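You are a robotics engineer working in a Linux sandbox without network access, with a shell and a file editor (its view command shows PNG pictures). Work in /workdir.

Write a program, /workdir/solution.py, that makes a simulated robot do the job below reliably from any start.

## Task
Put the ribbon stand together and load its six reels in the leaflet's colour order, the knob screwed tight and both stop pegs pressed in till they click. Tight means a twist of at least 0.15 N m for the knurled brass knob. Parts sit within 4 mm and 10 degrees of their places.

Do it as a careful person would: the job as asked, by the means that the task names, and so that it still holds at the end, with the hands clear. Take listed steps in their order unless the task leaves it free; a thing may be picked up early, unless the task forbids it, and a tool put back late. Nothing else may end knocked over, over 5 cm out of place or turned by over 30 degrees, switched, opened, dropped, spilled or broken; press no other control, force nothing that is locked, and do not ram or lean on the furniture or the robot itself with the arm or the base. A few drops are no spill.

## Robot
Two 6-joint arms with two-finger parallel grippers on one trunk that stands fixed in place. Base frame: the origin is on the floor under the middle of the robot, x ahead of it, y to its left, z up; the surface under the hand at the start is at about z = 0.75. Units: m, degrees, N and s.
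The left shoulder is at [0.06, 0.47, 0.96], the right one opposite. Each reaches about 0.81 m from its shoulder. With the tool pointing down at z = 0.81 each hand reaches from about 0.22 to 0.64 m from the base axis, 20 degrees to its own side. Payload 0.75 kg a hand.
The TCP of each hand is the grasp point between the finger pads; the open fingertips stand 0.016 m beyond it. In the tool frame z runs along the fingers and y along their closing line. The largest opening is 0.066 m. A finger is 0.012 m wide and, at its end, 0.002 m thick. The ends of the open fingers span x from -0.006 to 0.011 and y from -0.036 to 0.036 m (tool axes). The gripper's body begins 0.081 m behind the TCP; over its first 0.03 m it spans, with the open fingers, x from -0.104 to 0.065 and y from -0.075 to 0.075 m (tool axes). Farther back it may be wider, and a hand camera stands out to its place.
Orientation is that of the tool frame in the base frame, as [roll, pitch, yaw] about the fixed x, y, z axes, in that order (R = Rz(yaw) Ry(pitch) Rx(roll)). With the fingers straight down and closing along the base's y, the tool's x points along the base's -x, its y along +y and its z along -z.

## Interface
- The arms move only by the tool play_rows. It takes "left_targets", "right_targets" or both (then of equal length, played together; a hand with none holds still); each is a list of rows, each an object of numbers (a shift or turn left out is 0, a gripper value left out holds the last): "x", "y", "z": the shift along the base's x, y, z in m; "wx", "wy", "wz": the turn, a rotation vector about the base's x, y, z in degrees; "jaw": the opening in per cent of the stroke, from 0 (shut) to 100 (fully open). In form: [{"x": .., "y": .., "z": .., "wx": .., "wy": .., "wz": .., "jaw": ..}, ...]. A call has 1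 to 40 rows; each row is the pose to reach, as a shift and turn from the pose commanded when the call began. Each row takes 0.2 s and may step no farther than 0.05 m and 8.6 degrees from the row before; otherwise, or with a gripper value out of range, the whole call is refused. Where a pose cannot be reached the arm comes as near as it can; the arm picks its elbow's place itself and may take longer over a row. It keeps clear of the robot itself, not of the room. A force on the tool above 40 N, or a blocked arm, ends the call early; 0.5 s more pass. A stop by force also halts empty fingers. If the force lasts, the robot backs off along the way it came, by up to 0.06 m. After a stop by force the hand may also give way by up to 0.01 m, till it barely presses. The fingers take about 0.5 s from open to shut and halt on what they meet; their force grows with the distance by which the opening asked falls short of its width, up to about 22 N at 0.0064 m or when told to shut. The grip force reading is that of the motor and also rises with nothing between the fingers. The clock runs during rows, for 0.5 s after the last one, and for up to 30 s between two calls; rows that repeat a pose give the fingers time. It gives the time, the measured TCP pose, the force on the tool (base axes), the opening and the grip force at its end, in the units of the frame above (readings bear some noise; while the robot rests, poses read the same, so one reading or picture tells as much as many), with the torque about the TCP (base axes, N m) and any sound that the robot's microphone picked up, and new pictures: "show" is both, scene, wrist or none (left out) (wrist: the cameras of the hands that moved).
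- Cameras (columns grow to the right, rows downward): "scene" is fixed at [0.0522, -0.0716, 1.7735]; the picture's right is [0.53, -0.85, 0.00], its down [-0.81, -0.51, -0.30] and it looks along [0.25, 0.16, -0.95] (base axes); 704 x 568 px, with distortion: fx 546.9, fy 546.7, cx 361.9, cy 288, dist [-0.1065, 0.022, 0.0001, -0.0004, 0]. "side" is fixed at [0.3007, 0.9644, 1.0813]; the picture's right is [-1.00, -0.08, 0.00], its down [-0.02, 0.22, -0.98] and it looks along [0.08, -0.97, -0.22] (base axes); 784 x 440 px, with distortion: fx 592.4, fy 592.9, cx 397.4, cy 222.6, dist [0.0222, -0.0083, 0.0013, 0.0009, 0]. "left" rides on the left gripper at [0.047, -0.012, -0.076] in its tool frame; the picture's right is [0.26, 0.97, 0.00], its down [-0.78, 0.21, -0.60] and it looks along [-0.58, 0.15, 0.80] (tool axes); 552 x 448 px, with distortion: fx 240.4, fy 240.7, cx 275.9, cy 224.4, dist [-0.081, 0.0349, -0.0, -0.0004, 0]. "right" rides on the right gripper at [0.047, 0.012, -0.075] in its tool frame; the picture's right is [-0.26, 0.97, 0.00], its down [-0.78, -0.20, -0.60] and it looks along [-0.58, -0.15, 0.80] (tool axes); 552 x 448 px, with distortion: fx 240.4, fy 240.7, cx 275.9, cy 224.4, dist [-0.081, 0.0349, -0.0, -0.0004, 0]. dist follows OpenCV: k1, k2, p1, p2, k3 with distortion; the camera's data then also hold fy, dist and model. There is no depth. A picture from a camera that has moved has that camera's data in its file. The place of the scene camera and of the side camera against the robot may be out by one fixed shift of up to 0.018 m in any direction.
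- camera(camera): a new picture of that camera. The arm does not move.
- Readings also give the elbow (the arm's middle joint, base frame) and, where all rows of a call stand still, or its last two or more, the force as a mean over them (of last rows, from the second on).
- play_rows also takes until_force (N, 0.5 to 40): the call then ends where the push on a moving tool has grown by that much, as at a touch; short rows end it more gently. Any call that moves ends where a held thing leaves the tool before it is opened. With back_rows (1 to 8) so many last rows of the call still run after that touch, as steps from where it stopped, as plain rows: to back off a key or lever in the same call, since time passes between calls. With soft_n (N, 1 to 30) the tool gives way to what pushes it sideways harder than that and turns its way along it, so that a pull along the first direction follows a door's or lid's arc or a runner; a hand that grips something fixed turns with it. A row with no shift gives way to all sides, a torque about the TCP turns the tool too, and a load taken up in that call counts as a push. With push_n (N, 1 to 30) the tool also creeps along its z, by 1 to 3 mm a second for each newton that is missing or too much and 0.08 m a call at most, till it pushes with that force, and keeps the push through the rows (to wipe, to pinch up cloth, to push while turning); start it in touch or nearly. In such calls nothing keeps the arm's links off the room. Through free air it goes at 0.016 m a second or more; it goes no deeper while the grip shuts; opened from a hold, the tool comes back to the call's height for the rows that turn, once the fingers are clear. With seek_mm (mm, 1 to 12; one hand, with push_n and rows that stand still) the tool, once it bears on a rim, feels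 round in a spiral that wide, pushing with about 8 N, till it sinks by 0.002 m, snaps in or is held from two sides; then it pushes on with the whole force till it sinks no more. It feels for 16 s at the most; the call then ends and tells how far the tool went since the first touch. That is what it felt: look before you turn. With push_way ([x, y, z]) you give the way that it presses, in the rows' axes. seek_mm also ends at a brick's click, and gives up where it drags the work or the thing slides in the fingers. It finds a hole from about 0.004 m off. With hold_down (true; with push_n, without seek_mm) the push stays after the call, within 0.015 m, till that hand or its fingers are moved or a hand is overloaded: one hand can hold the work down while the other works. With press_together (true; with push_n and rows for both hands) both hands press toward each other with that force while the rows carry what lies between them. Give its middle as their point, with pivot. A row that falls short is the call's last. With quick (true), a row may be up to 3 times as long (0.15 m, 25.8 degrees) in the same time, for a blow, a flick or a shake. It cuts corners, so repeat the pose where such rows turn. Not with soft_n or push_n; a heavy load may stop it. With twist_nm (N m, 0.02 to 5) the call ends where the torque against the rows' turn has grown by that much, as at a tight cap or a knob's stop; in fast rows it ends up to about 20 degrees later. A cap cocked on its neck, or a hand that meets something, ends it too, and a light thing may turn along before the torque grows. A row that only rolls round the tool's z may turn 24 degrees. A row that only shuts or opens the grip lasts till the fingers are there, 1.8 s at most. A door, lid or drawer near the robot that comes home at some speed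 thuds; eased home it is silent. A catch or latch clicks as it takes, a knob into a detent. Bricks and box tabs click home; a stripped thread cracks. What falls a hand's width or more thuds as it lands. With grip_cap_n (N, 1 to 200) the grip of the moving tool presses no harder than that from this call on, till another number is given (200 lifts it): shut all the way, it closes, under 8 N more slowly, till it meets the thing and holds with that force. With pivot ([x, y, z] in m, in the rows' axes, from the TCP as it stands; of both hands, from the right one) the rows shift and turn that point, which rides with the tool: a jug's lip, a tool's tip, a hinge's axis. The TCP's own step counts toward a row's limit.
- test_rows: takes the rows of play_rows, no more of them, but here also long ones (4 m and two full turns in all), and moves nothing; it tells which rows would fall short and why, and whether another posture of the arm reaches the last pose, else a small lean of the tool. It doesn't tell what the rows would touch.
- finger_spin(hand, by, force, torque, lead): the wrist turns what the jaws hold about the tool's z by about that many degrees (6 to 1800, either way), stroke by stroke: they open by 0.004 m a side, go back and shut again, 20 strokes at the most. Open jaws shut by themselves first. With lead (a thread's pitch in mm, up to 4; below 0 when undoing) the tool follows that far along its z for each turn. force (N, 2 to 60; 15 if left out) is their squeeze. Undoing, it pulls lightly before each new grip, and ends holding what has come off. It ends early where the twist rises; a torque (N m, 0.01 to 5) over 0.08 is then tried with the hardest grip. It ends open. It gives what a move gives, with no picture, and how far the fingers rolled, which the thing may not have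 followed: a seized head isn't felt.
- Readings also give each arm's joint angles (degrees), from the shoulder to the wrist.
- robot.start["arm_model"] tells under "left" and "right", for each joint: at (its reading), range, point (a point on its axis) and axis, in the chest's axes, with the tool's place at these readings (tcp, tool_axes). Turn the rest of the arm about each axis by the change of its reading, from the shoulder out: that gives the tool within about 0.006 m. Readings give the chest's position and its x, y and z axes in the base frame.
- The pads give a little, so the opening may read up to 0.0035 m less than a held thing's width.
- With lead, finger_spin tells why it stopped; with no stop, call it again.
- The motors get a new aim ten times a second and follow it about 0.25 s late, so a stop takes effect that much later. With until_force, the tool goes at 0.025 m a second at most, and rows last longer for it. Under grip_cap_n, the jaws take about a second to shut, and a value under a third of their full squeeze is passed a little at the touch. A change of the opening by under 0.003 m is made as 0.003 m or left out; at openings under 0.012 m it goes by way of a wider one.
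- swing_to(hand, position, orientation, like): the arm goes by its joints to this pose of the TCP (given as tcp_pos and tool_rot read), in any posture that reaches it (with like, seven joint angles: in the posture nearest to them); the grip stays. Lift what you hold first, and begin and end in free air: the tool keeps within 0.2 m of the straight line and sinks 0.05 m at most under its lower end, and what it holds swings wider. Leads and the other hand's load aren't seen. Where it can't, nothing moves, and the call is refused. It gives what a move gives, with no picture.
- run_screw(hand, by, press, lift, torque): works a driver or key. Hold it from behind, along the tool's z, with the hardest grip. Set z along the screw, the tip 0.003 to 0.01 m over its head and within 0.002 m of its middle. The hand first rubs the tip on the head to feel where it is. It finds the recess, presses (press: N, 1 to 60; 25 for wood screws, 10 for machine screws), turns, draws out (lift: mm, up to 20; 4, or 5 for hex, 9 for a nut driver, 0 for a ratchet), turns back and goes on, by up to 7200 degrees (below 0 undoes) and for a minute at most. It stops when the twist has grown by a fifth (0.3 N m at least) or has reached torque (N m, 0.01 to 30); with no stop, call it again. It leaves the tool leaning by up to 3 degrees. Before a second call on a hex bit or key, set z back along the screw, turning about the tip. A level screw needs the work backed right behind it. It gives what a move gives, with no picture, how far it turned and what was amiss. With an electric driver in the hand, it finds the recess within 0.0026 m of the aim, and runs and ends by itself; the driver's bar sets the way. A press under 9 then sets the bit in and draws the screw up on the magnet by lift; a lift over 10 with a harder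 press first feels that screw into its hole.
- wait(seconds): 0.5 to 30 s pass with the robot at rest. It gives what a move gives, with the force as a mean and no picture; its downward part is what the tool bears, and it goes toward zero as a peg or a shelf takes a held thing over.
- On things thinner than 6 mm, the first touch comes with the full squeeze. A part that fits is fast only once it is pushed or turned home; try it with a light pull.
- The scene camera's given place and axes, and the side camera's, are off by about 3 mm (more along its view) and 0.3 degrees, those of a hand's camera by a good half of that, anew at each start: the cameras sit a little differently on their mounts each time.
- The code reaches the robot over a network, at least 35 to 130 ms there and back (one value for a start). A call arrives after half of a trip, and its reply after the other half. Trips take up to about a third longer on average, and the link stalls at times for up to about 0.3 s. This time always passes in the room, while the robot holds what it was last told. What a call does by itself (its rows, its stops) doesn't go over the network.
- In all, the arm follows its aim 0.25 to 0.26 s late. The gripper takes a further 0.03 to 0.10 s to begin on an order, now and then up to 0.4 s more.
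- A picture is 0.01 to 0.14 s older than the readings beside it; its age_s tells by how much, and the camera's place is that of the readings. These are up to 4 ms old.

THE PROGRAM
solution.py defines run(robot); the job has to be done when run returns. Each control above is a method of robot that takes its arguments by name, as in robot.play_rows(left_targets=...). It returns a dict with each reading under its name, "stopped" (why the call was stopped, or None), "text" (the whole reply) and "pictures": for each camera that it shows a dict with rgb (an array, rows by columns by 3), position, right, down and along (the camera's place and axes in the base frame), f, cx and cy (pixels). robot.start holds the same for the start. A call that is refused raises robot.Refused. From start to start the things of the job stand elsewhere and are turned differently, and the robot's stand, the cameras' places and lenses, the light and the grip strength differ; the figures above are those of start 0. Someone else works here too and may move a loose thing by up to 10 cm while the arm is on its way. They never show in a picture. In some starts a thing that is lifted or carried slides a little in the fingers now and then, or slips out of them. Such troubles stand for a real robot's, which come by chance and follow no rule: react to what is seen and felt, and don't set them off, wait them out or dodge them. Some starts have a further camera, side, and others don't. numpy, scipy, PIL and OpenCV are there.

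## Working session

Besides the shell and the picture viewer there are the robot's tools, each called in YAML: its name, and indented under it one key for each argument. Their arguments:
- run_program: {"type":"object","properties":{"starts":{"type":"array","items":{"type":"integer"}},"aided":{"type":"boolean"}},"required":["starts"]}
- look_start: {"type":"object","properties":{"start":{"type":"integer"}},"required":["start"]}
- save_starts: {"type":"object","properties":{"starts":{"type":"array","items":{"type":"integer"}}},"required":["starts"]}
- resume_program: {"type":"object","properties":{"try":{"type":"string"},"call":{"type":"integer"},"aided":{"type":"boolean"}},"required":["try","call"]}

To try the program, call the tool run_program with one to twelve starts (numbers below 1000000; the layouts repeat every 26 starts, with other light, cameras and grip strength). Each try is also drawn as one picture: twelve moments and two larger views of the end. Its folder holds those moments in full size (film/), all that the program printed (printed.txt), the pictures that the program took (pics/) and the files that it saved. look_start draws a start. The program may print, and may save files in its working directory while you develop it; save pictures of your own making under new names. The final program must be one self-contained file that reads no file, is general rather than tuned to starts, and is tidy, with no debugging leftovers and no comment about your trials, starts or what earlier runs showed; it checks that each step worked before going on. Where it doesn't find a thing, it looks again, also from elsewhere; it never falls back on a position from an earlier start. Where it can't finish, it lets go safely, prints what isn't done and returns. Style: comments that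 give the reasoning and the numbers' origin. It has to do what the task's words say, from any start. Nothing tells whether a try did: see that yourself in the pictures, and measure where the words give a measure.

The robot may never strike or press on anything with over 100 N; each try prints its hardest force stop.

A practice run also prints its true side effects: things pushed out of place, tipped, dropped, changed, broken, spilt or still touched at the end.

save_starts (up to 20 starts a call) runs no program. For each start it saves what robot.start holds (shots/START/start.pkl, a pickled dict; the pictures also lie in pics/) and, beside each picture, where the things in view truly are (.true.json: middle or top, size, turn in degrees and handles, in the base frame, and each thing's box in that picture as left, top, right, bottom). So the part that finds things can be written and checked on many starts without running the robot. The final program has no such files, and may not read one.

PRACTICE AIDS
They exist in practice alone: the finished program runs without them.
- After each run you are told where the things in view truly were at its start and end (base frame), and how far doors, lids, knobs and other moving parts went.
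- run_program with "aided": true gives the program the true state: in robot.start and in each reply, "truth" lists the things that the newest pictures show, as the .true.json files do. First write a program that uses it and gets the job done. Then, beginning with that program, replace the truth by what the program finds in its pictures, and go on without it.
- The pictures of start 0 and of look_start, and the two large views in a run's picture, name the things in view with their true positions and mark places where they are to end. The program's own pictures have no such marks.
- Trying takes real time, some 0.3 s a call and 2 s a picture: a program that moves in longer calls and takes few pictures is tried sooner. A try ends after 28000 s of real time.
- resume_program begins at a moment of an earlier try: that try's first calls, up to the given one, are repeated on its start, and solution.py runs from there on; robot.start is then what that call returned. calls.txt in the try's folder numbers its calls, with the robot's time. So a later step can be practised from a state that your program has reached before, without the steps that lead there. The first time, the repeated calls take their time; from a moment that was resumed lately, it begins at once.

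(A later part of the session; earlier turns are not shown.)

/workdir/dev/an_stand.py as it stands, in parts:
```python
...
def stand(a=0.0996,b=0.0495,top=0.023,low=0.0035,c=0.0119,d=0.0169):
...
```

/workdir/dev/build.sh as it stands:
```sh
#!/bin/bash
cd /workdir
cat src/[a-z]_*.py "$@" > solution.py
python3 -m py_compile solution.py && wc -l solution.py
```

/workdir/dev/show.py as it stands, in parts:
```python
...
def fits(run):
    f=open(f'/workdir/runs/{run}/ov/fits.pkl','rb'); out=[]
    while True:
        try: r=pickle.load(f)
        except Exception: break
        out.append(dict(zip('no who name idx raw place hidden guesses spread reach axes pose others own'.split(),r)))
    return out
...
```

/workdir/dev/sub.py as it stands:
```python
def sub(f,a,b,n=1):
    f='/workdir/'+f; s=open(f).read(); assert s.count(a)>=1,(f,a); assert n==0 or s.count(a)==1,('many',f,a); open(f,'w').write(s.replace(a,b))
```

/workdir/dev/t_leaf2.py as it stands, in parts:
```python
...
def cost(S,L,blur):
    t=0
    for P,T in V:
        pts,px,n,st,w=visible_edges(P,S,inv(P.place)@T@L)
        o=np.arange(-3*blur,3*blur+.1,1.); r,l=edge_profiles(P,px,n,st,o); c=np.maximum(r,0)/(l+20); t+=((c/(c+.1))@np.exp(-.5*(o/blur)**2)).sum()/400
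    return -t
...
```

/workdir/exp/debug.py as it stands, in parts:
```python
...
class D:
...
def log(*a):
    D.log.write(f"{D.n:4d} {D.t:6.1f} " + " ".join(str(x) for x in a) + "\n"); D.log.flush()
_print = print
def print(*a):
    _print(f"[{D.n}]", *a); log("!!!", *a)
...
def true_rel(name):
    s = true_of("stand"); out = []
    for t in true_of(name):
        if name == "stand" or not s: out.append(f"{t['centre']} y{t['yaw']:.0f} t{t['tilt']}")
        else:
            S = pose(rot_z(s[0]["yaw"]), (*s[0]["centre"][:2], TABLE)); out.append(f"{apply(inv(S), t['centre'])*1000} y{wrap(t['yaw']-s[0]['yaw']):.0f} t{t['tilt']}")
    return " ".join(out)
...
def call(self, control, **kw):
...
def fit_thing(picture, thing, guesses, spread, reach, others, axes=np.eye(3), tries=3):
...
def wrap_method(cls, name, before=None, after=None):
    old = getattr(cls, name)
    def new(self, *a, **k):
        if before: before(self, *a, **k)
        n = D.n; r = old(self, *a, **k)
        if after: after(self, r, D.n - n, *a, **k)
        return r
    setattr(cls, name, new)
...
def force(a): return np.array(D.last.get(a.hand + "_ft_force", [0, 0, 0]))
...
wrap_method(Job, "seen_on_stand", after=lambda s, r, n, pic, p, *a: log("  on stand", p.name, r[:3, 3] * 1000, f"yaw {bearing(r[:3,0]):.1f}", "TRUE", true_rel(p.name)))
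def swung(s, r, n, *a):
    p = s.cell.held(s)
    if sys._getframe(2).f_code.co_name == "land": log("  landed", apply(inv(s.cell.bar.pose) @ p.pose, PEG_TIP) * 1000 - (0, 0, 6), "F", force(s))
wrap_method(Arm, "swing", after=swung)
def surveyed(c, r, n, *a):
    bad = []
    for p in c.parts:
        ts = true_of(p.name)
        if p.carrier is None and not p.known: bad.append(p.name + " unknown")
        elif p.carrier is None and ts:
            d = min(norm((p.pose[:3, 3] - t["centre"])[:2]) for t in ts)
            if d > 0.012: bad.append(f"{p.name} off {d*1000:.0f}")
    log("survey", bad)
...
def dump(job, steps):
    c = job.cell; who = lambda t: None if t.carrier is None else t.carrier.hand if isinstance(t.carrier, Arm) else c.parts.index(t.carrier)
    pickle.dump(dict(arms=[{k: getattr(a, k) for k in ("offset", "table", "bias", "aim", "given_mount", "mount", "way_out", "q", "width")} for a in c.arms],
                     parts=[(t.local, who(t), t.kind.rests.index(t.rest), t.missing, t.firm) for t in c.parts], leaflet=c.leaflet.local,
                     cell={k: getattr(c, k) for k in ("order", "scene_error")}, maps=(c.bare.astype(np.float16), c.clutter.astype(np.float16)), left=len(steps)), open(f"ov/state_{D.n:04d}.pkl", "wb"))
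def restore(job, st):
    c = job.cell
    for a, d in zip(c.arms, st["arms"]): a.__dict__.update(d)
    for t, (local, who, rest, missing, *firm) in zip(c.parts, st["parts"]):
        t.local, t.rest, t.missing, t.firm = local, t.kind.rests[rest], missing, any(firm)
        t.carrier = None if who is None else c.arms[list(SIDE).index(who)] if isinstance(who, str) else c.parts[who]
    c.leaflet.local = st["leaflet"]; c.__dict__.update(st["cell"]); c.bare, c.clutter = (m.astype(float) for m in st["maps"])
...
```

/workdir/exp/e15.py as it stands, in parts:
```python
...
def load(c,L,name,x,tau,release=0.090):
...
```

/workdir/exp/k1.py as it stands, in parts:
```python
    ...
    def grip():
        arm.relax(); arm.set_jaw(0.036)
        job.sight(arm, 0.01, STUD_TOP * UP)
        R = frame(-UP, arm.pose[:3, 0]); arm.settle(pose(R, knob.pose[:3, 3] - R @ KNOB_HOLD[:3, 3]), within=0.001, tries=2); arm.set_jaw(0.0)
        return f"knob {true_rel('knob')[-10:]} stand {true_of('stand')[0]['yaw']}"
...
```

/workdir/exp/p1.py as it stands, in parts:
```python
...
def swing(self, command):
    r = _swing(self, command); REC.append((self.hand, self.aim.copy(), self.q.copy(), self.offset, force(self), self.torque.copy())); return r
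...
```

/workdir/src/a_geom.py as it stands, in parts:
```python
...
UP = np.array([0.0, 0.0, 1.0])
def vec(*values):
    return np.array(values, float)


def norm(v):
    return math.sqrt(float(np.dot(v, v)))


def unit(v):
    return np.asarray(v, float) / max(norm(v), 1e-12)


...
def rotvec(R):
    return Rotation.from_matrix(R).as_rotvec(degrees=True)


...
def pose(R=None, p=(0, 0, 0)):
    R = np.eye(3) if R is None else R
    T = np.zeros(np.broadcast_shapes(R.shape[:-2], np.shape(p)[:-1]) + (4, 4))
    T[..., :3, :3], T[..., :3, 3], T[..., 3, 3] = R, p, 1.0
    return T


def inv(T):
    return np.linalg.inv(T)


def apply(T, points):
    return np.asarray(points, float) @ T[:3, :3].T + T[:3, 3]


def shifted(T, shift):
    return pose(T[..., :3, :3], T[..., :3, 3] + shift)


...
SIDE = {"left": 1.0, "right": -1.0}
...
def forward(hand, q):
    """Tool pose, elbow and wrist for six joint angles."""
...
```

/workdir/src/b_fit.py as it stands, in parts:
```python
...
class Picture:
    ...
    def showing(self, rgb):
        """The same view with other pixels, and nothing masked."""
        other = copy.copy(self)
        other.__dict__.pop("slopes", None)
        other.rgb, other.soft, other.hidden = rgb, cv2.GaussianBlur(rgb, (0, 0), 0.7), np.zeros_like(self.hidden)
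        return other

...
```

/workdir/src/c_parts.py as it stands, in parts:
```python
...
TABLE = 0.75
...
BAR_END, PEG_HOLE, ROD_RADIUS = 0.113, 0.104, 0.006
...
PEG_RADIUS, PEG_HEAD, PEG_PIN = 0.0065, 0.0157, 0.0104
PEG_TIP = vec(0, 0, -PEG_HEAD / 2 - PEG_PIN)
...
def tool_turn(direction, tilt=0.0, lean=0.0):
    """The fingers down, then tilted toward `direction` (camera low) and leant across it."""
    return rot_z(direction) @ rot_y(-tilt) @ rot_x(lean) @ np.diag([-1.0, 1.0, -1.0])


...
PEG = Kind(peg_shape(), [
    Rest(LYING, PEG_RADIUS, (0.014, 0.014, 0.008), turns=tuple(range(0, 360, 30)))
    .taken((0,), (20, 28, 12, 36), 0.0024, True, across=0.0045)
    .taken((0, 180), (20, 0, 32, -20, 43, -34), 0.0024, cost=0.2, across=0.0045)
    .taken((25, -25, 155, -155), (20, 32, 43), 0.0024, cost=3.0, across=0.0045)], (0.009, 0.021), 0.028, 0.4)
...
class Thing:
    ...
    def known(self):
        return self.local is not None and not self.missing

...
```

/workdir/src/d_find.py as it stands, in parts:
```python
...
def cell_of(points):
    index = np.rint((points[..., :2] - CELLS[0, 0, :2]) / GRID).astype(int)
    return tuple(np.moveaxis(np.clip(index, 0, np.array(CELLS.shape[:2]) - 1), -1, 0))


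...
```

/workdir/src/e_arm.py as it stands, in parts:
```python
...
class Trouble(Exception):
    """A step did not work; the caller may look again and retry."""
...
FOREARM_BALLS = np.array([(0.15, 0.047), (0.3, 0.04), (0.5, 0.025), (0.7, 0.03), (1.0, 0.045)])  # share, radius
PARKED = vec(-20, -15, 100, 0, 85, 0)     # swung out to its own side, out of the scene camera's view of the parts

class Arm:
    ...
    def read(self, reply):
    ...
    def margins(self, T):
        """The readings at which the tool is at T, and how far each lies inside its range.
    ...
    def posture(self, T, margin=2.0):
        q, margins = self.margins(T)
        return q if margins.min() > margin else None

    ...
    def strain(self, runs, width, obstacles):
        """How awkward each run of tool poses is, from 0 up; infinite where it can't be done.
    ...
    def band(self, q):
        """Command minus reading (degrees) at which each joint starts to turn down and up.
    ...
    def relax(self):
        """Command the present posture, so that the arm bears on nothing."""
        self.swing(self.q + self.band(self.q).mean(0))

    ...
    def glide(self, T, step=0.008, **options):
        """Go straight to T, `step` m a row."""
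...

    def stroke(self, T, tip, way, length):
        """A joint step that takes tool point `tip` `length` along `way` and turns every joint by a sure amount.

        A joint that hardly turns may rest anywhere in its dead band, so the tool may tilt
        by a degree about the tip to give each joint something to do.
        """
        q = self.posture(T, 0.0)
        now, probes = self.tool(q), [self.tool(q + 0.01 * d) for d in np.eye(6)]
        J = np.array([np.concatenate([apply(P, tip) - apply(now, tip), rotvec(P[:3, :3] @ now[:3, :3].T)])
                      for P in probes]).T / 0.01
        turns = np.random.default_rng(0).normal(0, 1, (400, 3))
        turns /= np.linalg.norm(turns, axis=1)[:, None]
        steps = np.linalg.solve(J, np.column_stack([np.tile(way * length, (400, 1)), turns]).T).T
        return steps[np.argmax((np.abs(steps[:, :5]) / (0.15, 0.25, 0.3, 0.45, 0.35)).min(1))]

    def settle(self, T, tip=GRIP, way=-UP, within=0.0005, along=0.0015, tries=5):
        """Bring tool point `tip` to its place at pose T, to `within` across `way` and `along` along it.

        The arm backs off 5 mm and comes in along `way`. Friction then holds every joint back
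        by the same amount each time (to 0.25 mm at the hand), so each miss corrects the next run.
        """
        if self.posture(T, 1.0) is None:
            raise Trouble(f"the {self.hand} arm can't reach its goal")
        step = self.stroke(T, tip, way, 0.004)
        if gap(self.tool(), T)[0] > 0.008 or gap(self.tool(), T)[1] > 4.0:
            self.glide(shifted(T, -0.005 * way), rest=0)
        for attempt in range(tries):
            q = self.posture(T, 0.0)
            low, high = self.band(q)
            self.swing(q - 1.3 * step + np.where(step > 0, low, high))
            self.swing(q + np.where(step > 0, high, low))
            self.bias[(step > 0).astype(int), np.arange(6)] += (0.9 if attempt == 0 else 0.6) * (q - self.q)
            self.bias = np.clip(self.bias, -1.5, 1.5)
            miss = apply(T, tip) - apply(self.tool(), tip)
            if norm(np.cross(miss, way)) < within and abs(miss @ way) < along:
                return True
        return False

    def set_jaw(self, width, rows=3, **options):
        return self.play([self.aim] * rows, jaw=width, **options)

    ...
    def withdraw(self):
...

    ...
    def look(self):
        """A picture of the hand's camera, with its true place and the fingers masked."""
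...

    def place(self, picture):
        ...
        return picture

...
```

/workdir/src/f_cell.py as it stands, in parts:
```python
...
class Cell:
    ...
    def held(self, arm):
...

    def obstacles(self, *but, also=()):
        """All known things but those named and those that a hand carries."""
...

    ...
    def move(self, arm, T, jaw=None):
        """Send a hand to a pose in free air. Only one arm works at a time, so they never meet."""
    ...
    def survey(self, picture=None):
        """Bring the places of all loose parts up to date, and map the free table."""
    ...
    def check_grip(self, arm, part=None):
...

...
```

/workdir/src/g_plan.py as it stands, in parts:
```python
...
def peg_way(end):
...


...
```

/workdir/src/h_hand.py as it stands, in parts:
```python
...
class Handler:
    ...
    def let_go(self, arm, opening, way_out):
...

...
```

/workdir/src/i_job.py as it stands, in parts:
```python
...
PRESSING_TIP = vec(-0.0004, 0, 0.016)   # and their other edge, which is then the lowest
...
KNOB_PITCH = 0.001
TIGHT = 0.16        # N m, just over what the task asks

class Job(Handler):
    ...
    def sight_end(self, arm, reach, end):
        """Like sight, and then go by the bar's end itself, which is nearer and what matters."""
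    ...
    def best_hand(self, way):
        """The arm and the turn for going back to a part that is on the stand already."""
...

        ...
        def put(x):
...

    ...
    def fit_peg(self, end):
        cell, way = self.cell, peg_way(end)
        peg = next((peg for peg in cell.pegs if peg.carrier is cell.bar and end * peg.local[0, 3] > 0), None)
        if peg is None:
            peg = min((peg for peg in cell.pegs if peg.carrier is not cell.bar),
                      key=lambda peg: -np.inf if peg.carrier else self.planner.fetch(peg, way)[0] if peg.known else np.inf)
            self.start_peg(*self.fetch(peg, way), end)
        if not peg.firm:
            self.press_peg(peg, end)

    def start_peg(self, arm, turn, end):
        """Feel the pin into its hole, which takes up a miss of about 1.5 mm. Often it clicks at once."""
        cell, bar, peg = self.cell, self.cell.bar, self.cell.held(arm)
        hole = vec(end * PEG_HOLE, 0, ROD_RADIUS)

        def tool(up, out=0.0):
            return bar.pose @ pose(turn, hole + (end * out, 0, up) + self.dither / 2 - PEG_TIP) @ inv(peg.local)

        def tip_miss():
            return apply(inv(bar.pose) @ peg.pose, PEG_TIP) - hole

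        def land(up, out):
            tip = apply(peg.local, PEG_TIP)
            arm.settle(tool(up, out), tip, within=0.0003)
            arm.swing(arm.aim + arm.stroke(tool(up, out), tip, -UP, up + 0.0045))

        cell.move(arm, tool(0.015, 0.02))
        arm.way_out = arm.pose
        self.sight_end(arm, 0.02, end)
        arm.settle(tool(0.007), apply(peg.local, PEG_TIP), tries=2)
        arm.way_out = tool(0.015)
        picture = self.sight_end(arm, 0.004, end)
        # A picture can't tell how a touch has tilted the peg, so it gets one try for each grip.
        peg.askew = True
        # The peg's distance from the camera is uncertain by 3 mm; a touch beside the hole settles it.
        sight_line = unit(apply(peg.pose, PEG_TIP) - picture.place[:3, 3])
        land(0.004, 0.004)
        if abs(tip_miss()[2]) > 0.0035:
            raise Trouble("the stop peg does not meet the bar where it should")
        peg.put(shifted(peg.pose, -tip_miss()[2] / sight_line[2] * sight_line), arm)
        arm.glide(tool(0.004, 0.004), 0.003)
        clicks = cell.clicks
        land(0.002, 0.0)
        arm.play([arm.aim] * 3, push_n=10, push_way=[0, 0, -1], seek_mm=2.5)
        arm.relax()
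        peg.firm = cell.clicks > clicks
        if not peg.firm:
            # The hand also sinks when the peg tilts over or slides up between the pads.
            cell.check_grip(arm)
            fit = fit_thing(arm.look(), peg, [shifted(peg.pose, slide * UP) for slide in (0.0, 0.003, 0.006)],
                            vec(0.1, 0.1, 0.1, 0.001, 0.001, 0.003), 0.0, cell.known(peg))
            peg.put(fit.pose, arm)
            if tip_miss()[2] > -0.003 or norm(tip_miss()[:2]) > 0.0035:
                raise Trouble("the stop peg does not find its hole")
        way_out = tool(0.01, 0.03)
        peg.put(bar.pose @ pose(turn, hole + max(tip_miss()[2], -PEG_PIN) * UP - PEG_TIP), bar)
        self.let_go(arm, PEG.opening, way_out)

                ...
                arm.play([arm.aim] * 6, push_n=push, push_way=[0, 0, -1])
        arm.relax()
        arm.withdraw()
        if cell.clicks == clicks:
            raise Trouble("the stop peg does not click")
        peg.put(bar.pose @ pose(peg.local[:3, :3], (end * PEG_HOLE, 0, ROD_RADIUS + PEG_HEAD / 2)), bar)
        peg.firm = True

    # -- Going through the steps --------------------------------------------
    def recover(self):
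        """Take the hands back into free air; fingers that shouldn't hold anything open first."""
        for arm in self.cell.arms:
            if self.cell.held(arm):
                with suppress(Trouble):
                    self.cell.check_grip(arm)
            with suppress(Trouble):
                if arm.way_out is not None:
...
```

```bash
cd /workdir; sed -n 95,158p src/a_geom.py; cat > exp/p3.py <<'EOF'


def jac(arm, q, tip):
    now = forward(arm.hand, q)[0]; probes = [forward(arm.hand, q + 0.01 * d)[0] for d in np.eye(6)]
    return np.array([np.concatenate([apply(P, tip) - apply(now, tip), np.radians(rotvec(P[:3, :3] @ now[:3, :3].T))]) for P in probes]).T / np.radians(0.01)

def run(robot):
    os.makedirs("ov", exist_ok=True); D.log = open("log.txt", "w"); D.fits = open("ov/fits.pkl", "wb")
    st = pickle.load(open("/workdir/runs/034_start24/ov/state_0197.pkl", "rb")); D.n = 200
    robot.start = robot.wait(seconds=0.5); robot.start["pictures"] = {h: robot.camera(camera=h)["pictures"][h] for h in SIDE}
    job = Job(Cell(robot)); restore(job, st); cell = job.cell; rec = []
    cell.survey()
    K = vec(43, 265, 227, 10.4, 37, 10.4)
    for arm, tilt in product(cell.arms, (40, 20)):
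        c = [pose(tool_turn(d, tilt), vec(x, y, TABLE + 0.003) - tool_turn(d, tilt) @ PRESSING_TIP) for d in range(0, 360, 30) for x in np.arange(0.25, 0.6, 0.03) for y in np.arange(-0.4, 0.4, 0.03) if cell.bare[cell_of(vec(x, y, 0))] > 0.04]
        c = np.array(c); cost = arm.strain(np.stack([c, shifted(c, 0.04 * UP)], 1), 0.0, cell.obstacles())
        if tilt == 20: cost += np.abs(np.abs(arm.margins(c)[0][:, 3]) - 30) / 10
        T = c[cost.argmin()]
        cell.move(arm, shifted(T, 0.04 * UP), 0.0); arm.glide(shifted(T, -0.008 * UP), 0.003); arm.relax()
        p0 = apply(arm.pose, PRESSING_TIP); _print(arm.hand, cost.min(), arm.q, p0 * 1000)
        for F in ((0, 0, -4), (0, 0, -8), (0, 0, -12), (3, 0, -12), (-3, 0, -12), (0, 3, -12), (0, -3, -12), (0, 0, -18), (0, 0, -8), (0, 0, 0)):
            J = jac(arm, arm.q + arm.offset, PRESSING_TIP)
            arm.swing(arm.q + arm.band(arm.q).mean(0) + np.degrees(J[:3].T @ vec(*F) / K))
            cell.call("wait", seconds=0.6)
            rec.append((arm.hand, arm.aim.copy(), arm.q.copy(), arm.offset, force(arm), arm.torque.copy(), jac(arm, arm.q, np.zeros(3)), arm.band(arm.q)))
            _print("  ", F, "read", force(arm), "d", (apply(arm.pose, PRESSING_TIP) - p0) * 1000)
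        arm.relax(); arm.glide(shifted(T, 0.04 * UP))
    pickle.dump(rec, open("rec.pkl", "wb"))
EOF
dev/build.sh exp/debug.py exp/p3.py
```

```text
    return pose(R, apply(T, pivot) - R @ np.asarray(pivot, float))


def between(A, B, share):
    """The pose that lies `share` of the way from A to B."""
    return pose(rot(share * rotvec(B[:3, :3] @ A[:3, :3].T)) @ A[:3, :3], A[:3, 3] + share * (B[:3, 3] - A[:3, 3]))


def gap(A, B):
    """Distance and angle between two poses."""
    return norm(A[:3, 3] - B[:3, 3]), norm(rotvec(A[:3, :3] @ B[:3, :3].T))


def frame(z, x):
    """Rotation whose z axis is z and whose x axis lies as near to x as it can."""
    z = unit(z)
    x = unit(np.asarray(x, float) - z * (z @ x))
    return np.column_stack([x, np.cross(z, x), z])


# ---------------------------------------------------------------------------
# Arm kinematics. Link lengths and ranges are those of robot.start["arm_model"];
# its third joint is locked and left out.
# ---------------------------------------------------------------------------
SIDE = {"left": 1.0, "right": -1.0}
UPPER_ARM = vec(0.0595, 0.0, 0.3)
FOREARM = 0.3
WRIST_TO_TCP = 0.2
JOINT_LOW = vec(-175, -104, 2, -175, -105, -175)
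JOINT_HIGH = vec(175, 70, 178, 175, 126, 175)


def shoulder(hand):
    return vec(0.06, 0.47 * SIDE[hand], 0.96)


def forward(hand, q):
    """Tool pose, elbow and wrist for six joint angles."""
    s = SIDE[hand]
    R = rot_z(-s * q[..., 0])
    elbow = shoulder(hand) + R @ rot_y(q[..., 1]) @ UPPER_ARM
    R = R @ rot_y(q[..., 1] + q[..., 2])
    wrist = elbow + FOREARM * R[..., 2]
    R = R @ rot_z(-s * q[..., 3]) @ rot_y(q[..., 4]) @ rot_z(-s * q[..., 5])
    return pose(R, wrist + WRIST_TO_TCP * R[..., 2]), elbow, wrist


def inverse(hand, T):
    """The elbow-up posture with the wrist bent forward that reaches T, ranges unchecked.

    Out of reach it gives a straight elbow, which lies outside the range that is used.
    """
    def arccos(x):
        return np.degrees(np.arccos(np.clip(x, -1.0, 1.0)))

    s = SIDE[hand]
    w = T[..., :3, 3] - WRIST_TO_TCP * T[..., :3, 2] - shoulder(hand)
    upper, reach = norm(UPPER_ARM), np.linalg.norm(w, axis=-1)
    crank = arccos(UPPER_ARM[2] / upper)
    elbow = crank + arccos((reach ** 2 - upper ** 2 - FOREARM ** 2) / (2 * upper * FOREARM))
    lift = arccos(w[..., 2] / reach) - crank - arccos((reach ** 2 + upper ** 2 - FOREARM ** 2) / (2 * upper * reach))
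    M = np.swapaxes(rot_z(bearing(w)) @ rot_y(lift + elbow), -1, -2) @ T[..., :3, :3]
    spin = bearing(M[..., 2, :] * (-1, 1, 1))
    return np.stack([-s * bearing(w), lift, elbow, -s * bearing(M[..., 2]), arccos(M[..., 2, 2]), -s * spin], -1)
2539 solution.py
```

resume_program:
  try: "034_start24"
  call: 197
  aided: true

```text
start 24: the program ran to its end; ended at 504 s after 111 calls; force stops 0; side effects: none; picture: runs/037_start24/film.png
truly, at the start (base frame, m): ribbon stand base middle [0.498, 0.205, 0.82], turned 81.0 degrees; cross bar middle [0.264, 0.002, 0.758], turned -93.0 degrees; purple ribbon reel middle [0.366, 0.127, 0.762], turned -115.0 degrees; blue ribbon reel middle [0.56, 0.431, 0.762], turned -168.0 degrees; green ribbon reel middle [0.366, -0.107, 0.762], turned 96.0 degrees; yellow ribbon reel middle [0.328, 0.359, 0.762], turned 79.0 degrees; pink ribbon reel middle [0.545, -0.023, 0.762], turned -25.0 degrees; red ribbon reel middle [0.528, -0.123, 0.762], turned 174.0 degrees; knurled brass knob middle [0.413, 0.062, 0.758], turned -6.0 degrees; stop peg middle [0.47, 0.021, 0.756], turned 102.0 degrees; stop peg middle [0.438, -0.095, 0.756], turned 15.0 degrees; peg block middle [0.35, 0.025, 0.758], turned -90.0 degrees; spacer strip middle [0.37, -0.35, 0.754], turned -88.0 degrees; purple album page middle [0.545, -0.34, 0.77], turned -89.0 degrees; spacer strip middle [0.37, -0.403, 0.754], turned -91.0 degrees; spacer strip middle [0.37, -0.456, 0.754], turned -89.0 degrees
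truly, at the end (base frame, m): ribbon stand base middle [0.498, 0.205, 0.82], turned 81.0 degrees; cross bar middle [0.498, 0.205, 0.873], turned -99.0 degrees; purple ribbon reel middle [0.366, 0.127, 0.762], turned -115.0 degrees; blue ribbon reel middle [0.56, 0.431, 0.762], turned -168.0 degrees; green ribbon reel middle [0.366, -0.107, 0.762], turned 96.0 degrees; yellow ribbon reel middle [0.328, 0.359, 0.762], turned 79.0 degrees; pink ribbon reel middle [0.545, -0.023, 0.762], turned -25.0 degrees; red ribbon reel middle [0.528, -0.123, 0.762], turned 174.0 degrees; knurled brass knob middle [0.498, 0.205, 0.889], turned 14.0 degrees; stop peg middle [0.47, 0.021, 0.756], turned 102.0 degrees; stop peg middle [0.438, -0.095, 0.756], turned 15.0 degrees; purple album page middle [0.545, -0.34, 0.77], turned -89.0 degrees; spacer strip middle [0.37, -0.35, 0.754], turned -88.0 degrees; spacer strip middle [0.37, -0.403, 0.754], turned -91.0 degrees; peg block middle [0.35, 0.025, 0.758], turned -90.0 degrees; spacer strip middle [0.37, -0.456, 0.754], turned -89.0 degrees
757.9]
   (0, 0, -4) read [-0.4 -3.7  2.7] d [-0.2  0.7  0.1]
   (0, 0, -8) read [-0.2 -8.6  5.4] d [-0.8  2.2 -0.2]
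   (0, 0, -12) read [-1.  -9.4 10.2] d [-1.2  5.3 -0.3]
   (3, 0, -12) read [-10.3  -7.   13.5] d [ 1.2  9.4 -0.7]
   (-3, 0, -12) read [11.2 -9.5  8.3] d [-0.9 11.8 -0.9]
   (0, 3, -12) read [ -1.7 -12.6  10.9] d [-0.5 16.6 -1.3]
   (0, -3, -12) read [ 4.8 -5.5  9.6] d [-0.8 17.  -1.5]
   (0, 0, -18) read [  1.  -15.6  13.2] d [-1.1 20.3 -2.2]
   (0, 0, -8) read [ 1.  -6.6  4.2] d [-1.  21.3 -2.3]
   (0, 0, 0) read [ 2.9 -3.3 -0.9] d [-0.4 21.8 -2.3]
left 0.12023783324883859 [ 68.4  38.8  93.5 -30.2  43.4  89.4] [308.3  51.8 755.4]
   (0, 0, -4) read [ 2.1 -2.5  1.5] d [-0.1  0.1  0. ]
   (0, 0, -8) read [ 5.3 -1.7  3.7] d [-0.3  0.5 -0.3]
   (0, 0, -12) read [ 6.6 -7.   8.6] d [-0.8  1.  -0.3]
   (3, 0, -12) read [ -3.1 -10.7   9.1] d [-0.6  1.3 -0.5]
   (-3, 0, -12) read [12.7  0.2  8.5] d [-6.2  1.  -0.9]
   (0, 3, -12) read [ 1.7 -8.5  6.4] d [-7.4  3.  -0.9]
   (0, -3, -12) read [8.3 2.7 9.3] d [-7.4  2.9 -1.3]
   (0, 0, -18) read [ 9.  -6.6 11.6] d [-8.1  3.5 -1.5]
   (0, 0, -8) read [2.  1.  2.6] d [-8.6  3.8 -1.6]
   (0, 0, 0) read [ 1.3 -0.9 -1.5] d [-8.2  4.  -1.5]
right 0.17554263991027086 [  53.6   45.9   87.3   53.6   45.6 -109.3] [283.2  24.5 760.5]
   (0, 0, -4) read [1.4 6.9 3.1] d [-0.3 -0.1  0. ]
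   (0, 0, -8) read [-0.4  7.2  6.4] d [-1.  -1.6 -0.1]
   (0, 0, -12) read [ 0.9 11.3  8.8] d [-1.7 -4.4 -0.5]
   (3, 0, -12) read [-7.5 12.4 12.5] d [ 0.9 -8.4 -1.4]
   (-3, 0, -12) read [10.7  8.   9.1] d [ -0.9 -11.2  -1. ]
   (0, 3, -12) read [2.  3.  8.9] d [ -1.2 -11.5  -1.5]
   (0, -3, -12) read [-0.4 13.8 10.8] d [ -0.3 -16.9  -2.2]
   (0, 0, -18) read [ 2.1 14.7 13.8] d [ -0.3 -20.   -2.9]
   (0, 0, -8) read [0.9 7.8 4.7] d [ -0.2 -20.6  -3. ]
   (0, 0, 0) read [-0.9 -0.1 -0.9] d [ -0.1 -20.4  -2.8]
right 0.0965408245612299 [ 42.7  43.2  84.3 -30.2  49.3  89.3] [ 488.1 -191.7  755.5]
   (0, 0, -4) read [3.6 0.3 2.3] d [-0.2  0.   0. ]
   (0, 0, -8) read [ 6.2 -0.4  3.2] d [-0.5  0.  -0.1]
   (0, 0, -12) read [11.9  4.3  8.9] d [-0.8 -0.8 -0.3]
   (3, 0, -12) read [ 0.4  6.1 10.7] d [-0.7 -0.6 -0.6]
   (-3, 0, -12) read [14.9  0.6  9.6] d [-5.   0.9 -0.7]
   (0, 3, -12) read [ 7.8 -7.1 10.6] d [-8.3  3.7 -0.7]
   (0, -3, -12) read [ 2.1 10.1  6.7] d [-9.2  1.7 -1.3]
   (0, 0, -18) read [11.8  2.3 10. ] d [-9.7  1.1 -1.4]
   (0, 0, -8) read [5.6 2.4 4.2] d [-9.7  1.  -1.4]
   (0, 0, 0) read [0.5 0.5 0.4] d [-9.6  0.4 -1.3]
```

```bash
cd /workdir; cat > dev/an_stiff.py <<'EOF'
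import pickle, numpy as np
np.set_printoptions(precision=2, suppress=True, linewidth=200)
rec = pickle.load(open("/workdir/runs/037_start24/rec.pkl", "rb"))
tau = np.array([-r[6].T @ np.concatenate([r[4], r[5]]) for r in rec]); d = np.array([r[1] - r[2] for r in rec]); mid = np.array([r[7].mean(0) for r in rec])
grp = np.arange(len(rec)) // 10
for j in range(6):
    A = np.column_stack([np.radians(d[:, j])] + [grp == g for g in range(4)]).astype(float)
    c, *_ = np.linalg.lstsq(A, tau[:, j], rcond=None); res = tau[:, j] - A @ c
    print(j, "k", round(c[0], 1), "zero at deg", -np.degrees(c[1:] / c[0]), "mid", mid[::10, j], "res", res.std().round(3), "range", np.ptp(tau[:, j]).round(2), "half band", ((rec[0][7][1]-rec[0][7][0])/2)[j].round(2))
    print("    per group k", [round(np.polyfit(np.radians(d[grp == g, j]), tau[grp == g, j], 1)[0], 1) for g in range(4)])
EOF
python3 dev/an_stiff.py
```

```text
0 k 158.5 zero at deg [-0.03 -0.03  0.01 -0.02] mid [-0.01 -0.    0.    0.  ] res 0.388 range 11.72 half band 0.16
    per group k [np.float64(168.3), np.float64(158.9), np.float64(146.5), np.float64(161.0)]
1 k 222.9 zero at deg [-1.45 -1.35 -1.44 -1.56] mid [-1.54 -1.48 -1.55 -1.57] res 0.58 range 10.32 half band 1.12
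    per group k [np.float64(215.1), np.float64(243.7), np.float64(217.4), np.float64(224.7)]
2 k 363.8 zero at deg [-0.34 -0.24 -0.36 -0.32] mid [-0.3 -0.3 -0.3 -0.3] res 0.959 range 9.24 half band 0.51
    per group k [np.float64(400.3), np.float64(331.6), np.float64(394.0), np.float64(327.7)]
3 k 59.5 zero at deg [ 0.16 -0.13  0.18 -0.05] mid [0.03 0.03 0.02 0.02] res 0.223 range 5.11 half band 0.23
    per group k [np.float64(50.4), np.float64(61.8), np.float64(65.4), np.float64(64.2)]
4 k 130.0 zero at deg [-0.32 -0.21 -0.23 -0.35] mid [-0.04 -0.04 -0.04 -0.04] res 0.361 range 4.45 half band 0.29
    per group k [np.float64(132.9), np.float64(113.6), np.float64(161.1), np.float64(115.8)]
5 k 2.7 zero at deg [ 1.38 -0.82  1.01 -0.33] mid [0.01 0.01 0.01 0.01] res 0.05 range 0.31 half band 0.2
    per group k [np.float64(-3.0), np.float64(9.1), np.float64(-0.3), np.float64(12.7)]
```

```bash
cd /workdir; cat dev/sub.py; cat exp/p1.py; cat dev/peglog.sh; cat dev/st.sh
python3 - <<'EOF'
import sys; sys.path.insert(0, "dev")
from sub import sub
f = "src/e_arm.py"
sub(f, '''PARKED = vec(''', '''STIFFNESS = vec(160, 223, 365, 60, 130, 60)     # N m a radian: the force readings against each joint's lag
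PARKED = vec(''')
sub(f, '''    def stroke(self, T, tip, way, length):
        """A joint step that takes tool point `tip` `length` along `way` and turns every joint by a sure amount.
''', '''    def jacobian(self, q, tip):
        """How far tool point `tip` goes (m) and the tool turns (degrees) for a degree of each joint."""
        now, probes = self.tool(q), [self.tool(q + 0.01 * d) for d in np.eye(6)]
        return np.array([np.concatenate([apply(P, tip) - apply(now, tip), rotvec(P[:3, :3] @ now[:3, :3].T)])
                         for P in probes]).T / 0.01

    def stroke(self, T, tip, way):
        """A joint step that takes tool point `tip` 4 mm along `way` and turns every joint by a sure amount.
''')
sub(f, '''        q = self.posture(T, 0.0)
        now, probes = self.tool(q), [self.tool(q + 0.01 * d) for d in np.eye(6)]
        J = np.array([np.concatenate([apply(P, tip) - apply(now, tip), rotvec(P[:3, :3] @ now[:3, :3].T)])
                      for P in probes]).T / 0.01
        turns''', '''        J = self.jacobian(self.posture(T, 0.0), tip)
        turns''')
sub(f, "np.tile(way * length, (400, 1))", "np.tile(0.004 * way, (400, 1))")
sub(f, "step = self.stroke(T, tip, way, 0.004)", "step = self.stroke(T, tip, way)")
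sub(f, '''    def set_jaw(self''', '''    def feel(self, T, tip, depth):
        """Settle at T and go on down in the same stroke, 2 mm at a time; tells whether `tip` met something within `depth`."""
        self.settle(T, tip, within=0.0003)
        step, goal = self.stroke(T, tip, -UP) / 2, apply(T, tip)[2] - depth
        while (before := apply(self.pose, tip)[2]) > goal:
            self.swing(self.aim + step)
            if before - apply(self.pose, tip)[2] < 0.0008:
                return True
        return False

    def press(self, tip, force):
        """Bear straight down on what tool point `tip` touches, and give how far that went.

        Sent straight down, the springy arm would push sideways with 0.7 of its force and slide off.
        So each joint is wound up by its own share of the force, and by half of its friction.
        """
        before, torques = apply(self.pose, tip), -force * np.degrees(self.jacobian(self.q, tip)[2])
        low, high = self.band(self.q)
        self.swing(self.q + np.degrees(torques / STIFFNESS) + (low + high) / 2 + np.tanh(torques) * (high - low) / 4)
        return apply(self.pose, tip) - before

    def set_jaw(self''')

f = "src/i_job.py"
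s = open(f).read()
a, b = s.index("    def start_peg("), s.index("    # -- Going through the steps")
s = s[:a] + '''    def start_peg(self, arm, turn, end):
        """Feel the pin into its hole, which takes up a miss of about 1.5 mm, and press it as hard as the pads bear."""
        cell, bar, peg = self.cell, self.cell.bar, self.cell.held(arm)
        hole = vec(end * PEG_HOLE, 0, ROD_RADIUS)

        def tool(out, aside, up):
            return bar.pose @ pose(turn, hole + (end * out, aside, up) - PEG_TIP) @ inv(peg.local)

        def tip():
            return apply(peg.local, PEG_TIP)

        def height():
            return apply(inv(bar.pose) @ peg.pose, PEG_TIP)[2] - ROD_RADIUS

        cell.move(arm, tool(0.02, 0, 0.015))
        arm.way_out = arm.pose
        self.sight_end(arm, 0.02, end)
        arm.settle(tool(0, 0, 0.008), tip(), tries=2)
        arm.way_out = tool(0, 0, 0.015)
        picture = self.sight_end(arm, 0.004, end)
        # A picture can't tell how a touch has tilted the peg, so it gets one round for each grip.
        peg.askew = True
        # The peg's distance from the camera is uncertain by 4 mm; a touch beside the hole settles it.
        sight_line = unit(apply(peg.pose, PEG_TIP) - picture.place[:3, 3])
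        if not arm.feel(tool(0.0045, 0, 0.006), tip(), 0.011):
            raise Trouble("the stop peg does not meet the bar")
        peg.put(shifted(peg.pose, -height() / sight_line[2] * sight_line), arm)
        for out, aside in PEG_TRIES:
            arm.glide(shifted(arm.pose, (0.004 - height()) * UP), 0.003)
            arm.feel(tool(out, aside, 0.002), tip(), 0.006)
            for _ in range(3):
                if height() > -0.004 and arm.press(tip(), 6)[2] > -0.0003:
                    break
            if height() < -0.004:
                break
        else:
            raise Trouble("the stop peg does not find its hole")
        peg.firm = self.press_home(arm, tip(), PEG_PIN + height(), 22)
        if not peg.firm:
            # The hand also sinks when the pin slides off the bar, or the peg slides up between the pads.
            cell.check_grip(arm)
            picture = arm.look()
            fit = fit_thing(picture.showing(picture.rgb), peg, [shifted(peg.pose, slide * UP) for slide in (0.0, 0.003, 0.006)],
                            vec(0.1, 0.1, 0.1, 0.001, 0.001, 0.003), 0.0, cell.known(peg))
            peg.put(fit.pose, arm)
            if height() > -0.003 or norm((apply(inv(bar.pose) @ peg.pose, PEG_TIP) - hole)[:2]) > 0.004:
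                raise Trouble("the stop peg has missed its hole")
        way_out = tool(0.03, 0, 0.01)
        peg.put(bar.pose @ pose(turn, hole + max(height(), -PEG_PIN) * UP - PEG_TIP), bar)
        self.let_go(arm, PEG.opening, way_out)

    def press_home(self, arm, tip, depth, most):
        """Press ever harder till it clicks, and tell whether it did. Going deeper than `depth` or sideways is a slip."""
        clicks, gone, force = self.cell.clicks, np.zeros(3), 8
        while self.cell.clicks == clicks and force <= most and norm(gone[:2]) < 0.0035 and -gone[2] < depth + 0.003:
            step = arm.press(tip, force)
            gone += step
            force += 3 * (step[2] > -0.0007)
        arm.relax()
        return self.cell.clicks > clicks

    def press_peg(self, peg, end):
        """Press on the head with the shut fingertips, which can push harder than the pads hold."""
        cell, bar = self.cell, self.cell.bar
        arm, turn = self.best_hand(peg_way(end))
        turn = turn @ PEG.rests[0].holds[1].part[:3, :3].T

        def tool(up):
            return bar.pose @ pose(turn, (end * PEG_HOLE, 0, ROD_RADIUS + PEG_HEAD + up) - turn @ PRESSING_TIP)

        cell.move(arm, tool(0.03), 0.0)
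        arm.way_out = arm.pose
        self.sight_end(arm, 0.02, end)
        if not arm.feel(tool(PEG_PIN), PRESSING_TIP, PEG_PIN + 0.004):
            peg.put(peg.pose)
            peg.missing = True
            raise Trouble("the stop peg is not in its hole")
        # From 30 N on the stand might tip.
        peg.firm = self.press_home(arm, PRESSING_TIP, 0.005, 26)
        arm.withdraw()
        if not peg.firm:
            raise Trouble("the stop peg does not click")

''' + s[b:]
s = s.replace('''TIGHT = 0.16 ''', '''PEG_TRIES = 0.0015 * np.array([(0, 0), (1, 0), (-1, 0), (0, 1), (0, -1), (2, 0), (-2, 0), (1, 1), (-1, -1), (1, -1), (-1, 1)])
TIGHT = 0.16 ''')
s = s.replace('''            self.press_peg(peg, end)
''', '''            self.press_peg(peg, end)
        peg.put(cell.bar.pose @ pose(peg.local[:3, :3], (end * PEG_HOLE, 0, ROD_RADIUS + PEG_HEAD / 2)), cell.bar)
''')
open(f, "w").write(s)

f = "exp/debug.py"
s = open(f).read()
a, b = s.index("def swung("), s.index("def surveyed(")
s = s[:a] + '''def tip_at(s, tip): return (apply(inv(s.cell.bar.pose) @ s.pose, tip) * 1000 - (0, 0, 6))
def true_peg(s):
    if not (D.truth and D.peg_truth): return ""
    D.truth = s.cell.robot.camera(camera=s.hand)["truth"]; D.n += 1
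    return "TRUE " + true_rel("stop peg") + " bar " + true_rel("cross bar")
D.peg_truth = False
wrap_method(Arm, "feel", after=lambda s, r, n, T, tip, d: log("  felt", r, tip_at(s, tip), "F", force(s), true_peg(s)))
wrap_method(Arm, "press", after=lambda s, r, n, tip, f: log("  pressed", f, tip_at(s, tip), "F", force(s), f"w {s.width*1000:.1f}", s.cell.clicks))
wrap_method(Job, "press_home", after=lambda s, r, n, a, *x: log("  home", r, true_peg(a)))
''' + s[b:]
open(f, "w").write(s)
EOF
grep -n "settle(" src/*.py | head -20
```

```text
def sub(f,a,b,n=1):
    f='/workdir/'+f; s=open(f).read(); assert s.count(a)>=1,(f,a); assert n==0 or s.count(a)==1,('many',f,a); open(f,'w').write(s.replace(a,b))


_measure_hold = Cell.measure_hold
def measure_hold(self, arm, picture):
    part = self.held(arm)
    if part.kind is not PEG: return _measure_hold(self, arm, picture)
    self.check_grip(arm)
    fit = fit_thing(picture.showing(picture.rgb), part, [part.pose], vec(.1, .1, .1, .003, .0005, .003), 0.0, self.known(part), arm.pose[:3, :3])
    part.put(pose(part.pose[:3, :3], fit.pose[:3, 3]), arm)
    return True
Cell.measure_hold = measure_hold
REC = []
_swing = Arm.swing
def swing(self, command):
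    r = _swing(self, command); REC.append((self.hand, self.aim.copy(), self.q.copy(), self.offset, force(self), self.torque.copy())); return r
Arm.swing = swing
def tr():
    b = true_of("cross bar")[0]; B = pose(rot_z(b["yaw"]), b["centre"])
    p = min(true_of("stop peg"), key=lambda t: -t["centre"][2]); return f"{apply(inv(B), p['centre'])*1000} t{p['tilt']}"
def press_peg(self, end):
    cell, bar, way = self.cell, self.cell.bar, peg_way(end)
    pegs = [peg for peg in cell.pegs if peg.carrier is not bar]
    peg = min(pegs, key=lambda peg: -np.inf if peg.carrier else self.planner.fetch(peg, way)[0] if peg.known else np.inf)
    arm, turn = self.fetch(peg, way)
    hole = vec(end * PEG_HOLE, 0, ROD_RADIUS)
    def tool(up, out=0.0, side=0.0): return bar.pose @ pose(turn, hole + (end * out, side, up) - PEG_TIP) @ inv(peg.local)
    def tip_miss(): return (apply(inv(bar.pose) @ peg.pose, PEG_TIP) - hole) * (end, 1, 1)
    cell.move(arm, tool(0.015, 0.02)); arm.way_out = arm.pose
    self.sight_end(arm, 0.02, end)
    arm.settle(tool(0.006), apply(peg.local, PEG_TIP), tries=2); arm.way_out = tool(0.015)
    for out, side in ((0.004, 0), (0, 0), (-0.002, 0), (0.002, 0), (0, 0.0015), (-0.001, -0.001)):
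        self.sight_end(arm, 0.004, end); tip = apply(peg.local, PEG_TIP)
        arm.settle(tool(0.003, out, side), tip, within=0.0003)
        arm.swing(arm.aim + arm.stroke(tool(0.002), tip, -UP, 0.007))
        k = tip_miss() * 1000
        self.sight_end(arm, 0.004, end)
        log("LAND", out, side, "kin", k, "pic", tip_miss() * 1000, "TRUE", tr(), "F", force(arm))
        if out < 0.003:
            r = arm.play([arm.aim] * 3, push_n=8, push_way=[0, 0, -1], seek_mm=3)
            k = tip_miss() * 1000
            self.sight_end(arm, 0.004, end)
            log("SEEK", "kin", k, "pic", tip_miss() * 1000, "TRUE", tr(), "F", force(arm))
            arm.relax()
            if "snap" in r["text"]: break
        arm.glide(shifted(arm.pose, 0.009 * UP), 0.003)
    pickle.dump(REC, open("rec.pkl", "wb"))
    raise SystemExit
Job.press_peg = press_peg
_steps = Job.steps
Job.steps = lambda self: _steps(self)[:2] + _steps(self)[-2:][::int(np.sign(self.cell.stand.pose[1, 3] + 1e-9))]
_run2 = run
def run(robot):
    try: _run2(robot)
    except SystemExit: pass
#!/bin/bash
for d in "$@"; do echo "== $d"; awk '/STEP first stop peg/{f=1} f' /workdir/runs/${d/_/_start}/log.txt | grep -E "sight|push|held|!!!|PICK|>>|landed|start_peg" | sed -E 's/ [zx]\[[^]]*\]//g; s/\[[-0-9. ]* [5-7]\. *\] y[-0-9]* t(8|9)[0-9]//; s/; the commanded pose is now the measured one//; s/the (left|right) tool went since the first touch/went/; s/stopped in row 3 \((left|right) hand\)://; s/ +/ /g; s/stop peg/peg/g' | awk '{$2=""; print}' | cut -c1-150; done
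#!/bin/bash
# st.sh RUN : steps and troubles of each start, compact
for d in /workdir/runs/$1_start*; do echo "## $(basename $d) $(tail -1 $d/log.txt | awk '{print $1, $2}')"; grep -E "STEP|!!!|Traceback|REFUSED" $d/log.txt | awk '{ if ($3=="===") {printf "%s@%s ", $5, $1} else {printf "\n    %s\n", substr($0,1,170)} } END {print ""}'; done
src/e_arm.py:250:    def settle(self, T, tip=GRIP, way=-UP, within=0.0005, along=0.0015, tries=5):
src/e_arm.py:275:        self.settle(T, tip, within=0.0003)
src/h_hand.py:22:            arm.settle(tool(back), way=arm.pose[:3, 2], within=0.001, tries=3)
src/i_job.py:86:        arm.settle(tool(0.004), part.local[:3, 3], within=0.0004)
src/i_job.py:171:            arm.settle(T, within=0.001, tries=3)
src/i_job.py:240:            arm.settle(tool(0.132, self.dither), reel.local[:3, 3], -end * cell.bar.pose[:3, 0], within=0.0007, tries=3)
src/i_job.py:321:        arm.settle(tool(0, 0, 0.008), tip(), tries=2)
```

```bash
cd /workdir; cat > exp/p4.py <<'EOF'


D.peg_truth = True
_steps = Job.steps
Job.steps = lambda self: _steps(self)[:2] + _steps(self)[-2:][::int(np.sign(self.cell.stand.pose[1, 3] + 1e-9))]
_home = Job.press_home
def home(self, arm, tip, depth, most):
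    if self.cell.held(arm) and any(p.firm for p in self.cell.pegs): most = 0
    return _home(self, arm, tip, depth, most)
Job.press_home = home
EOF
cat > dev/peglog.sh <<'EOF'
#!/bin/bash
for d in "$@"; do echo "== $d"; awk '/STEP .* stop peg/{f=1} f' /workdir/runs/${d/_/_start}/log.txt | grep -E "felt|pressed|home|!!!|PICK|>>|start_peg|END" | sed -E 's/ [zx]\[[^]]*\]//g; s/\[[-0-9. ]* [5-7]\.[0-9]? *\] y[-0-9]* t(8|9)[0-9]//; s/; the commanded pose is now the measured one//; s/ +/ /g; s/\[ /[/g; s/ \]/]/g; s/stop peg/peg/g; s/np.float64//g' | awk '{$2=""; print}' | cut -c1-170; done
EOF
dev/build.sh exp/debug.py exp/p4.py
```

```text
2562 solution.py
```

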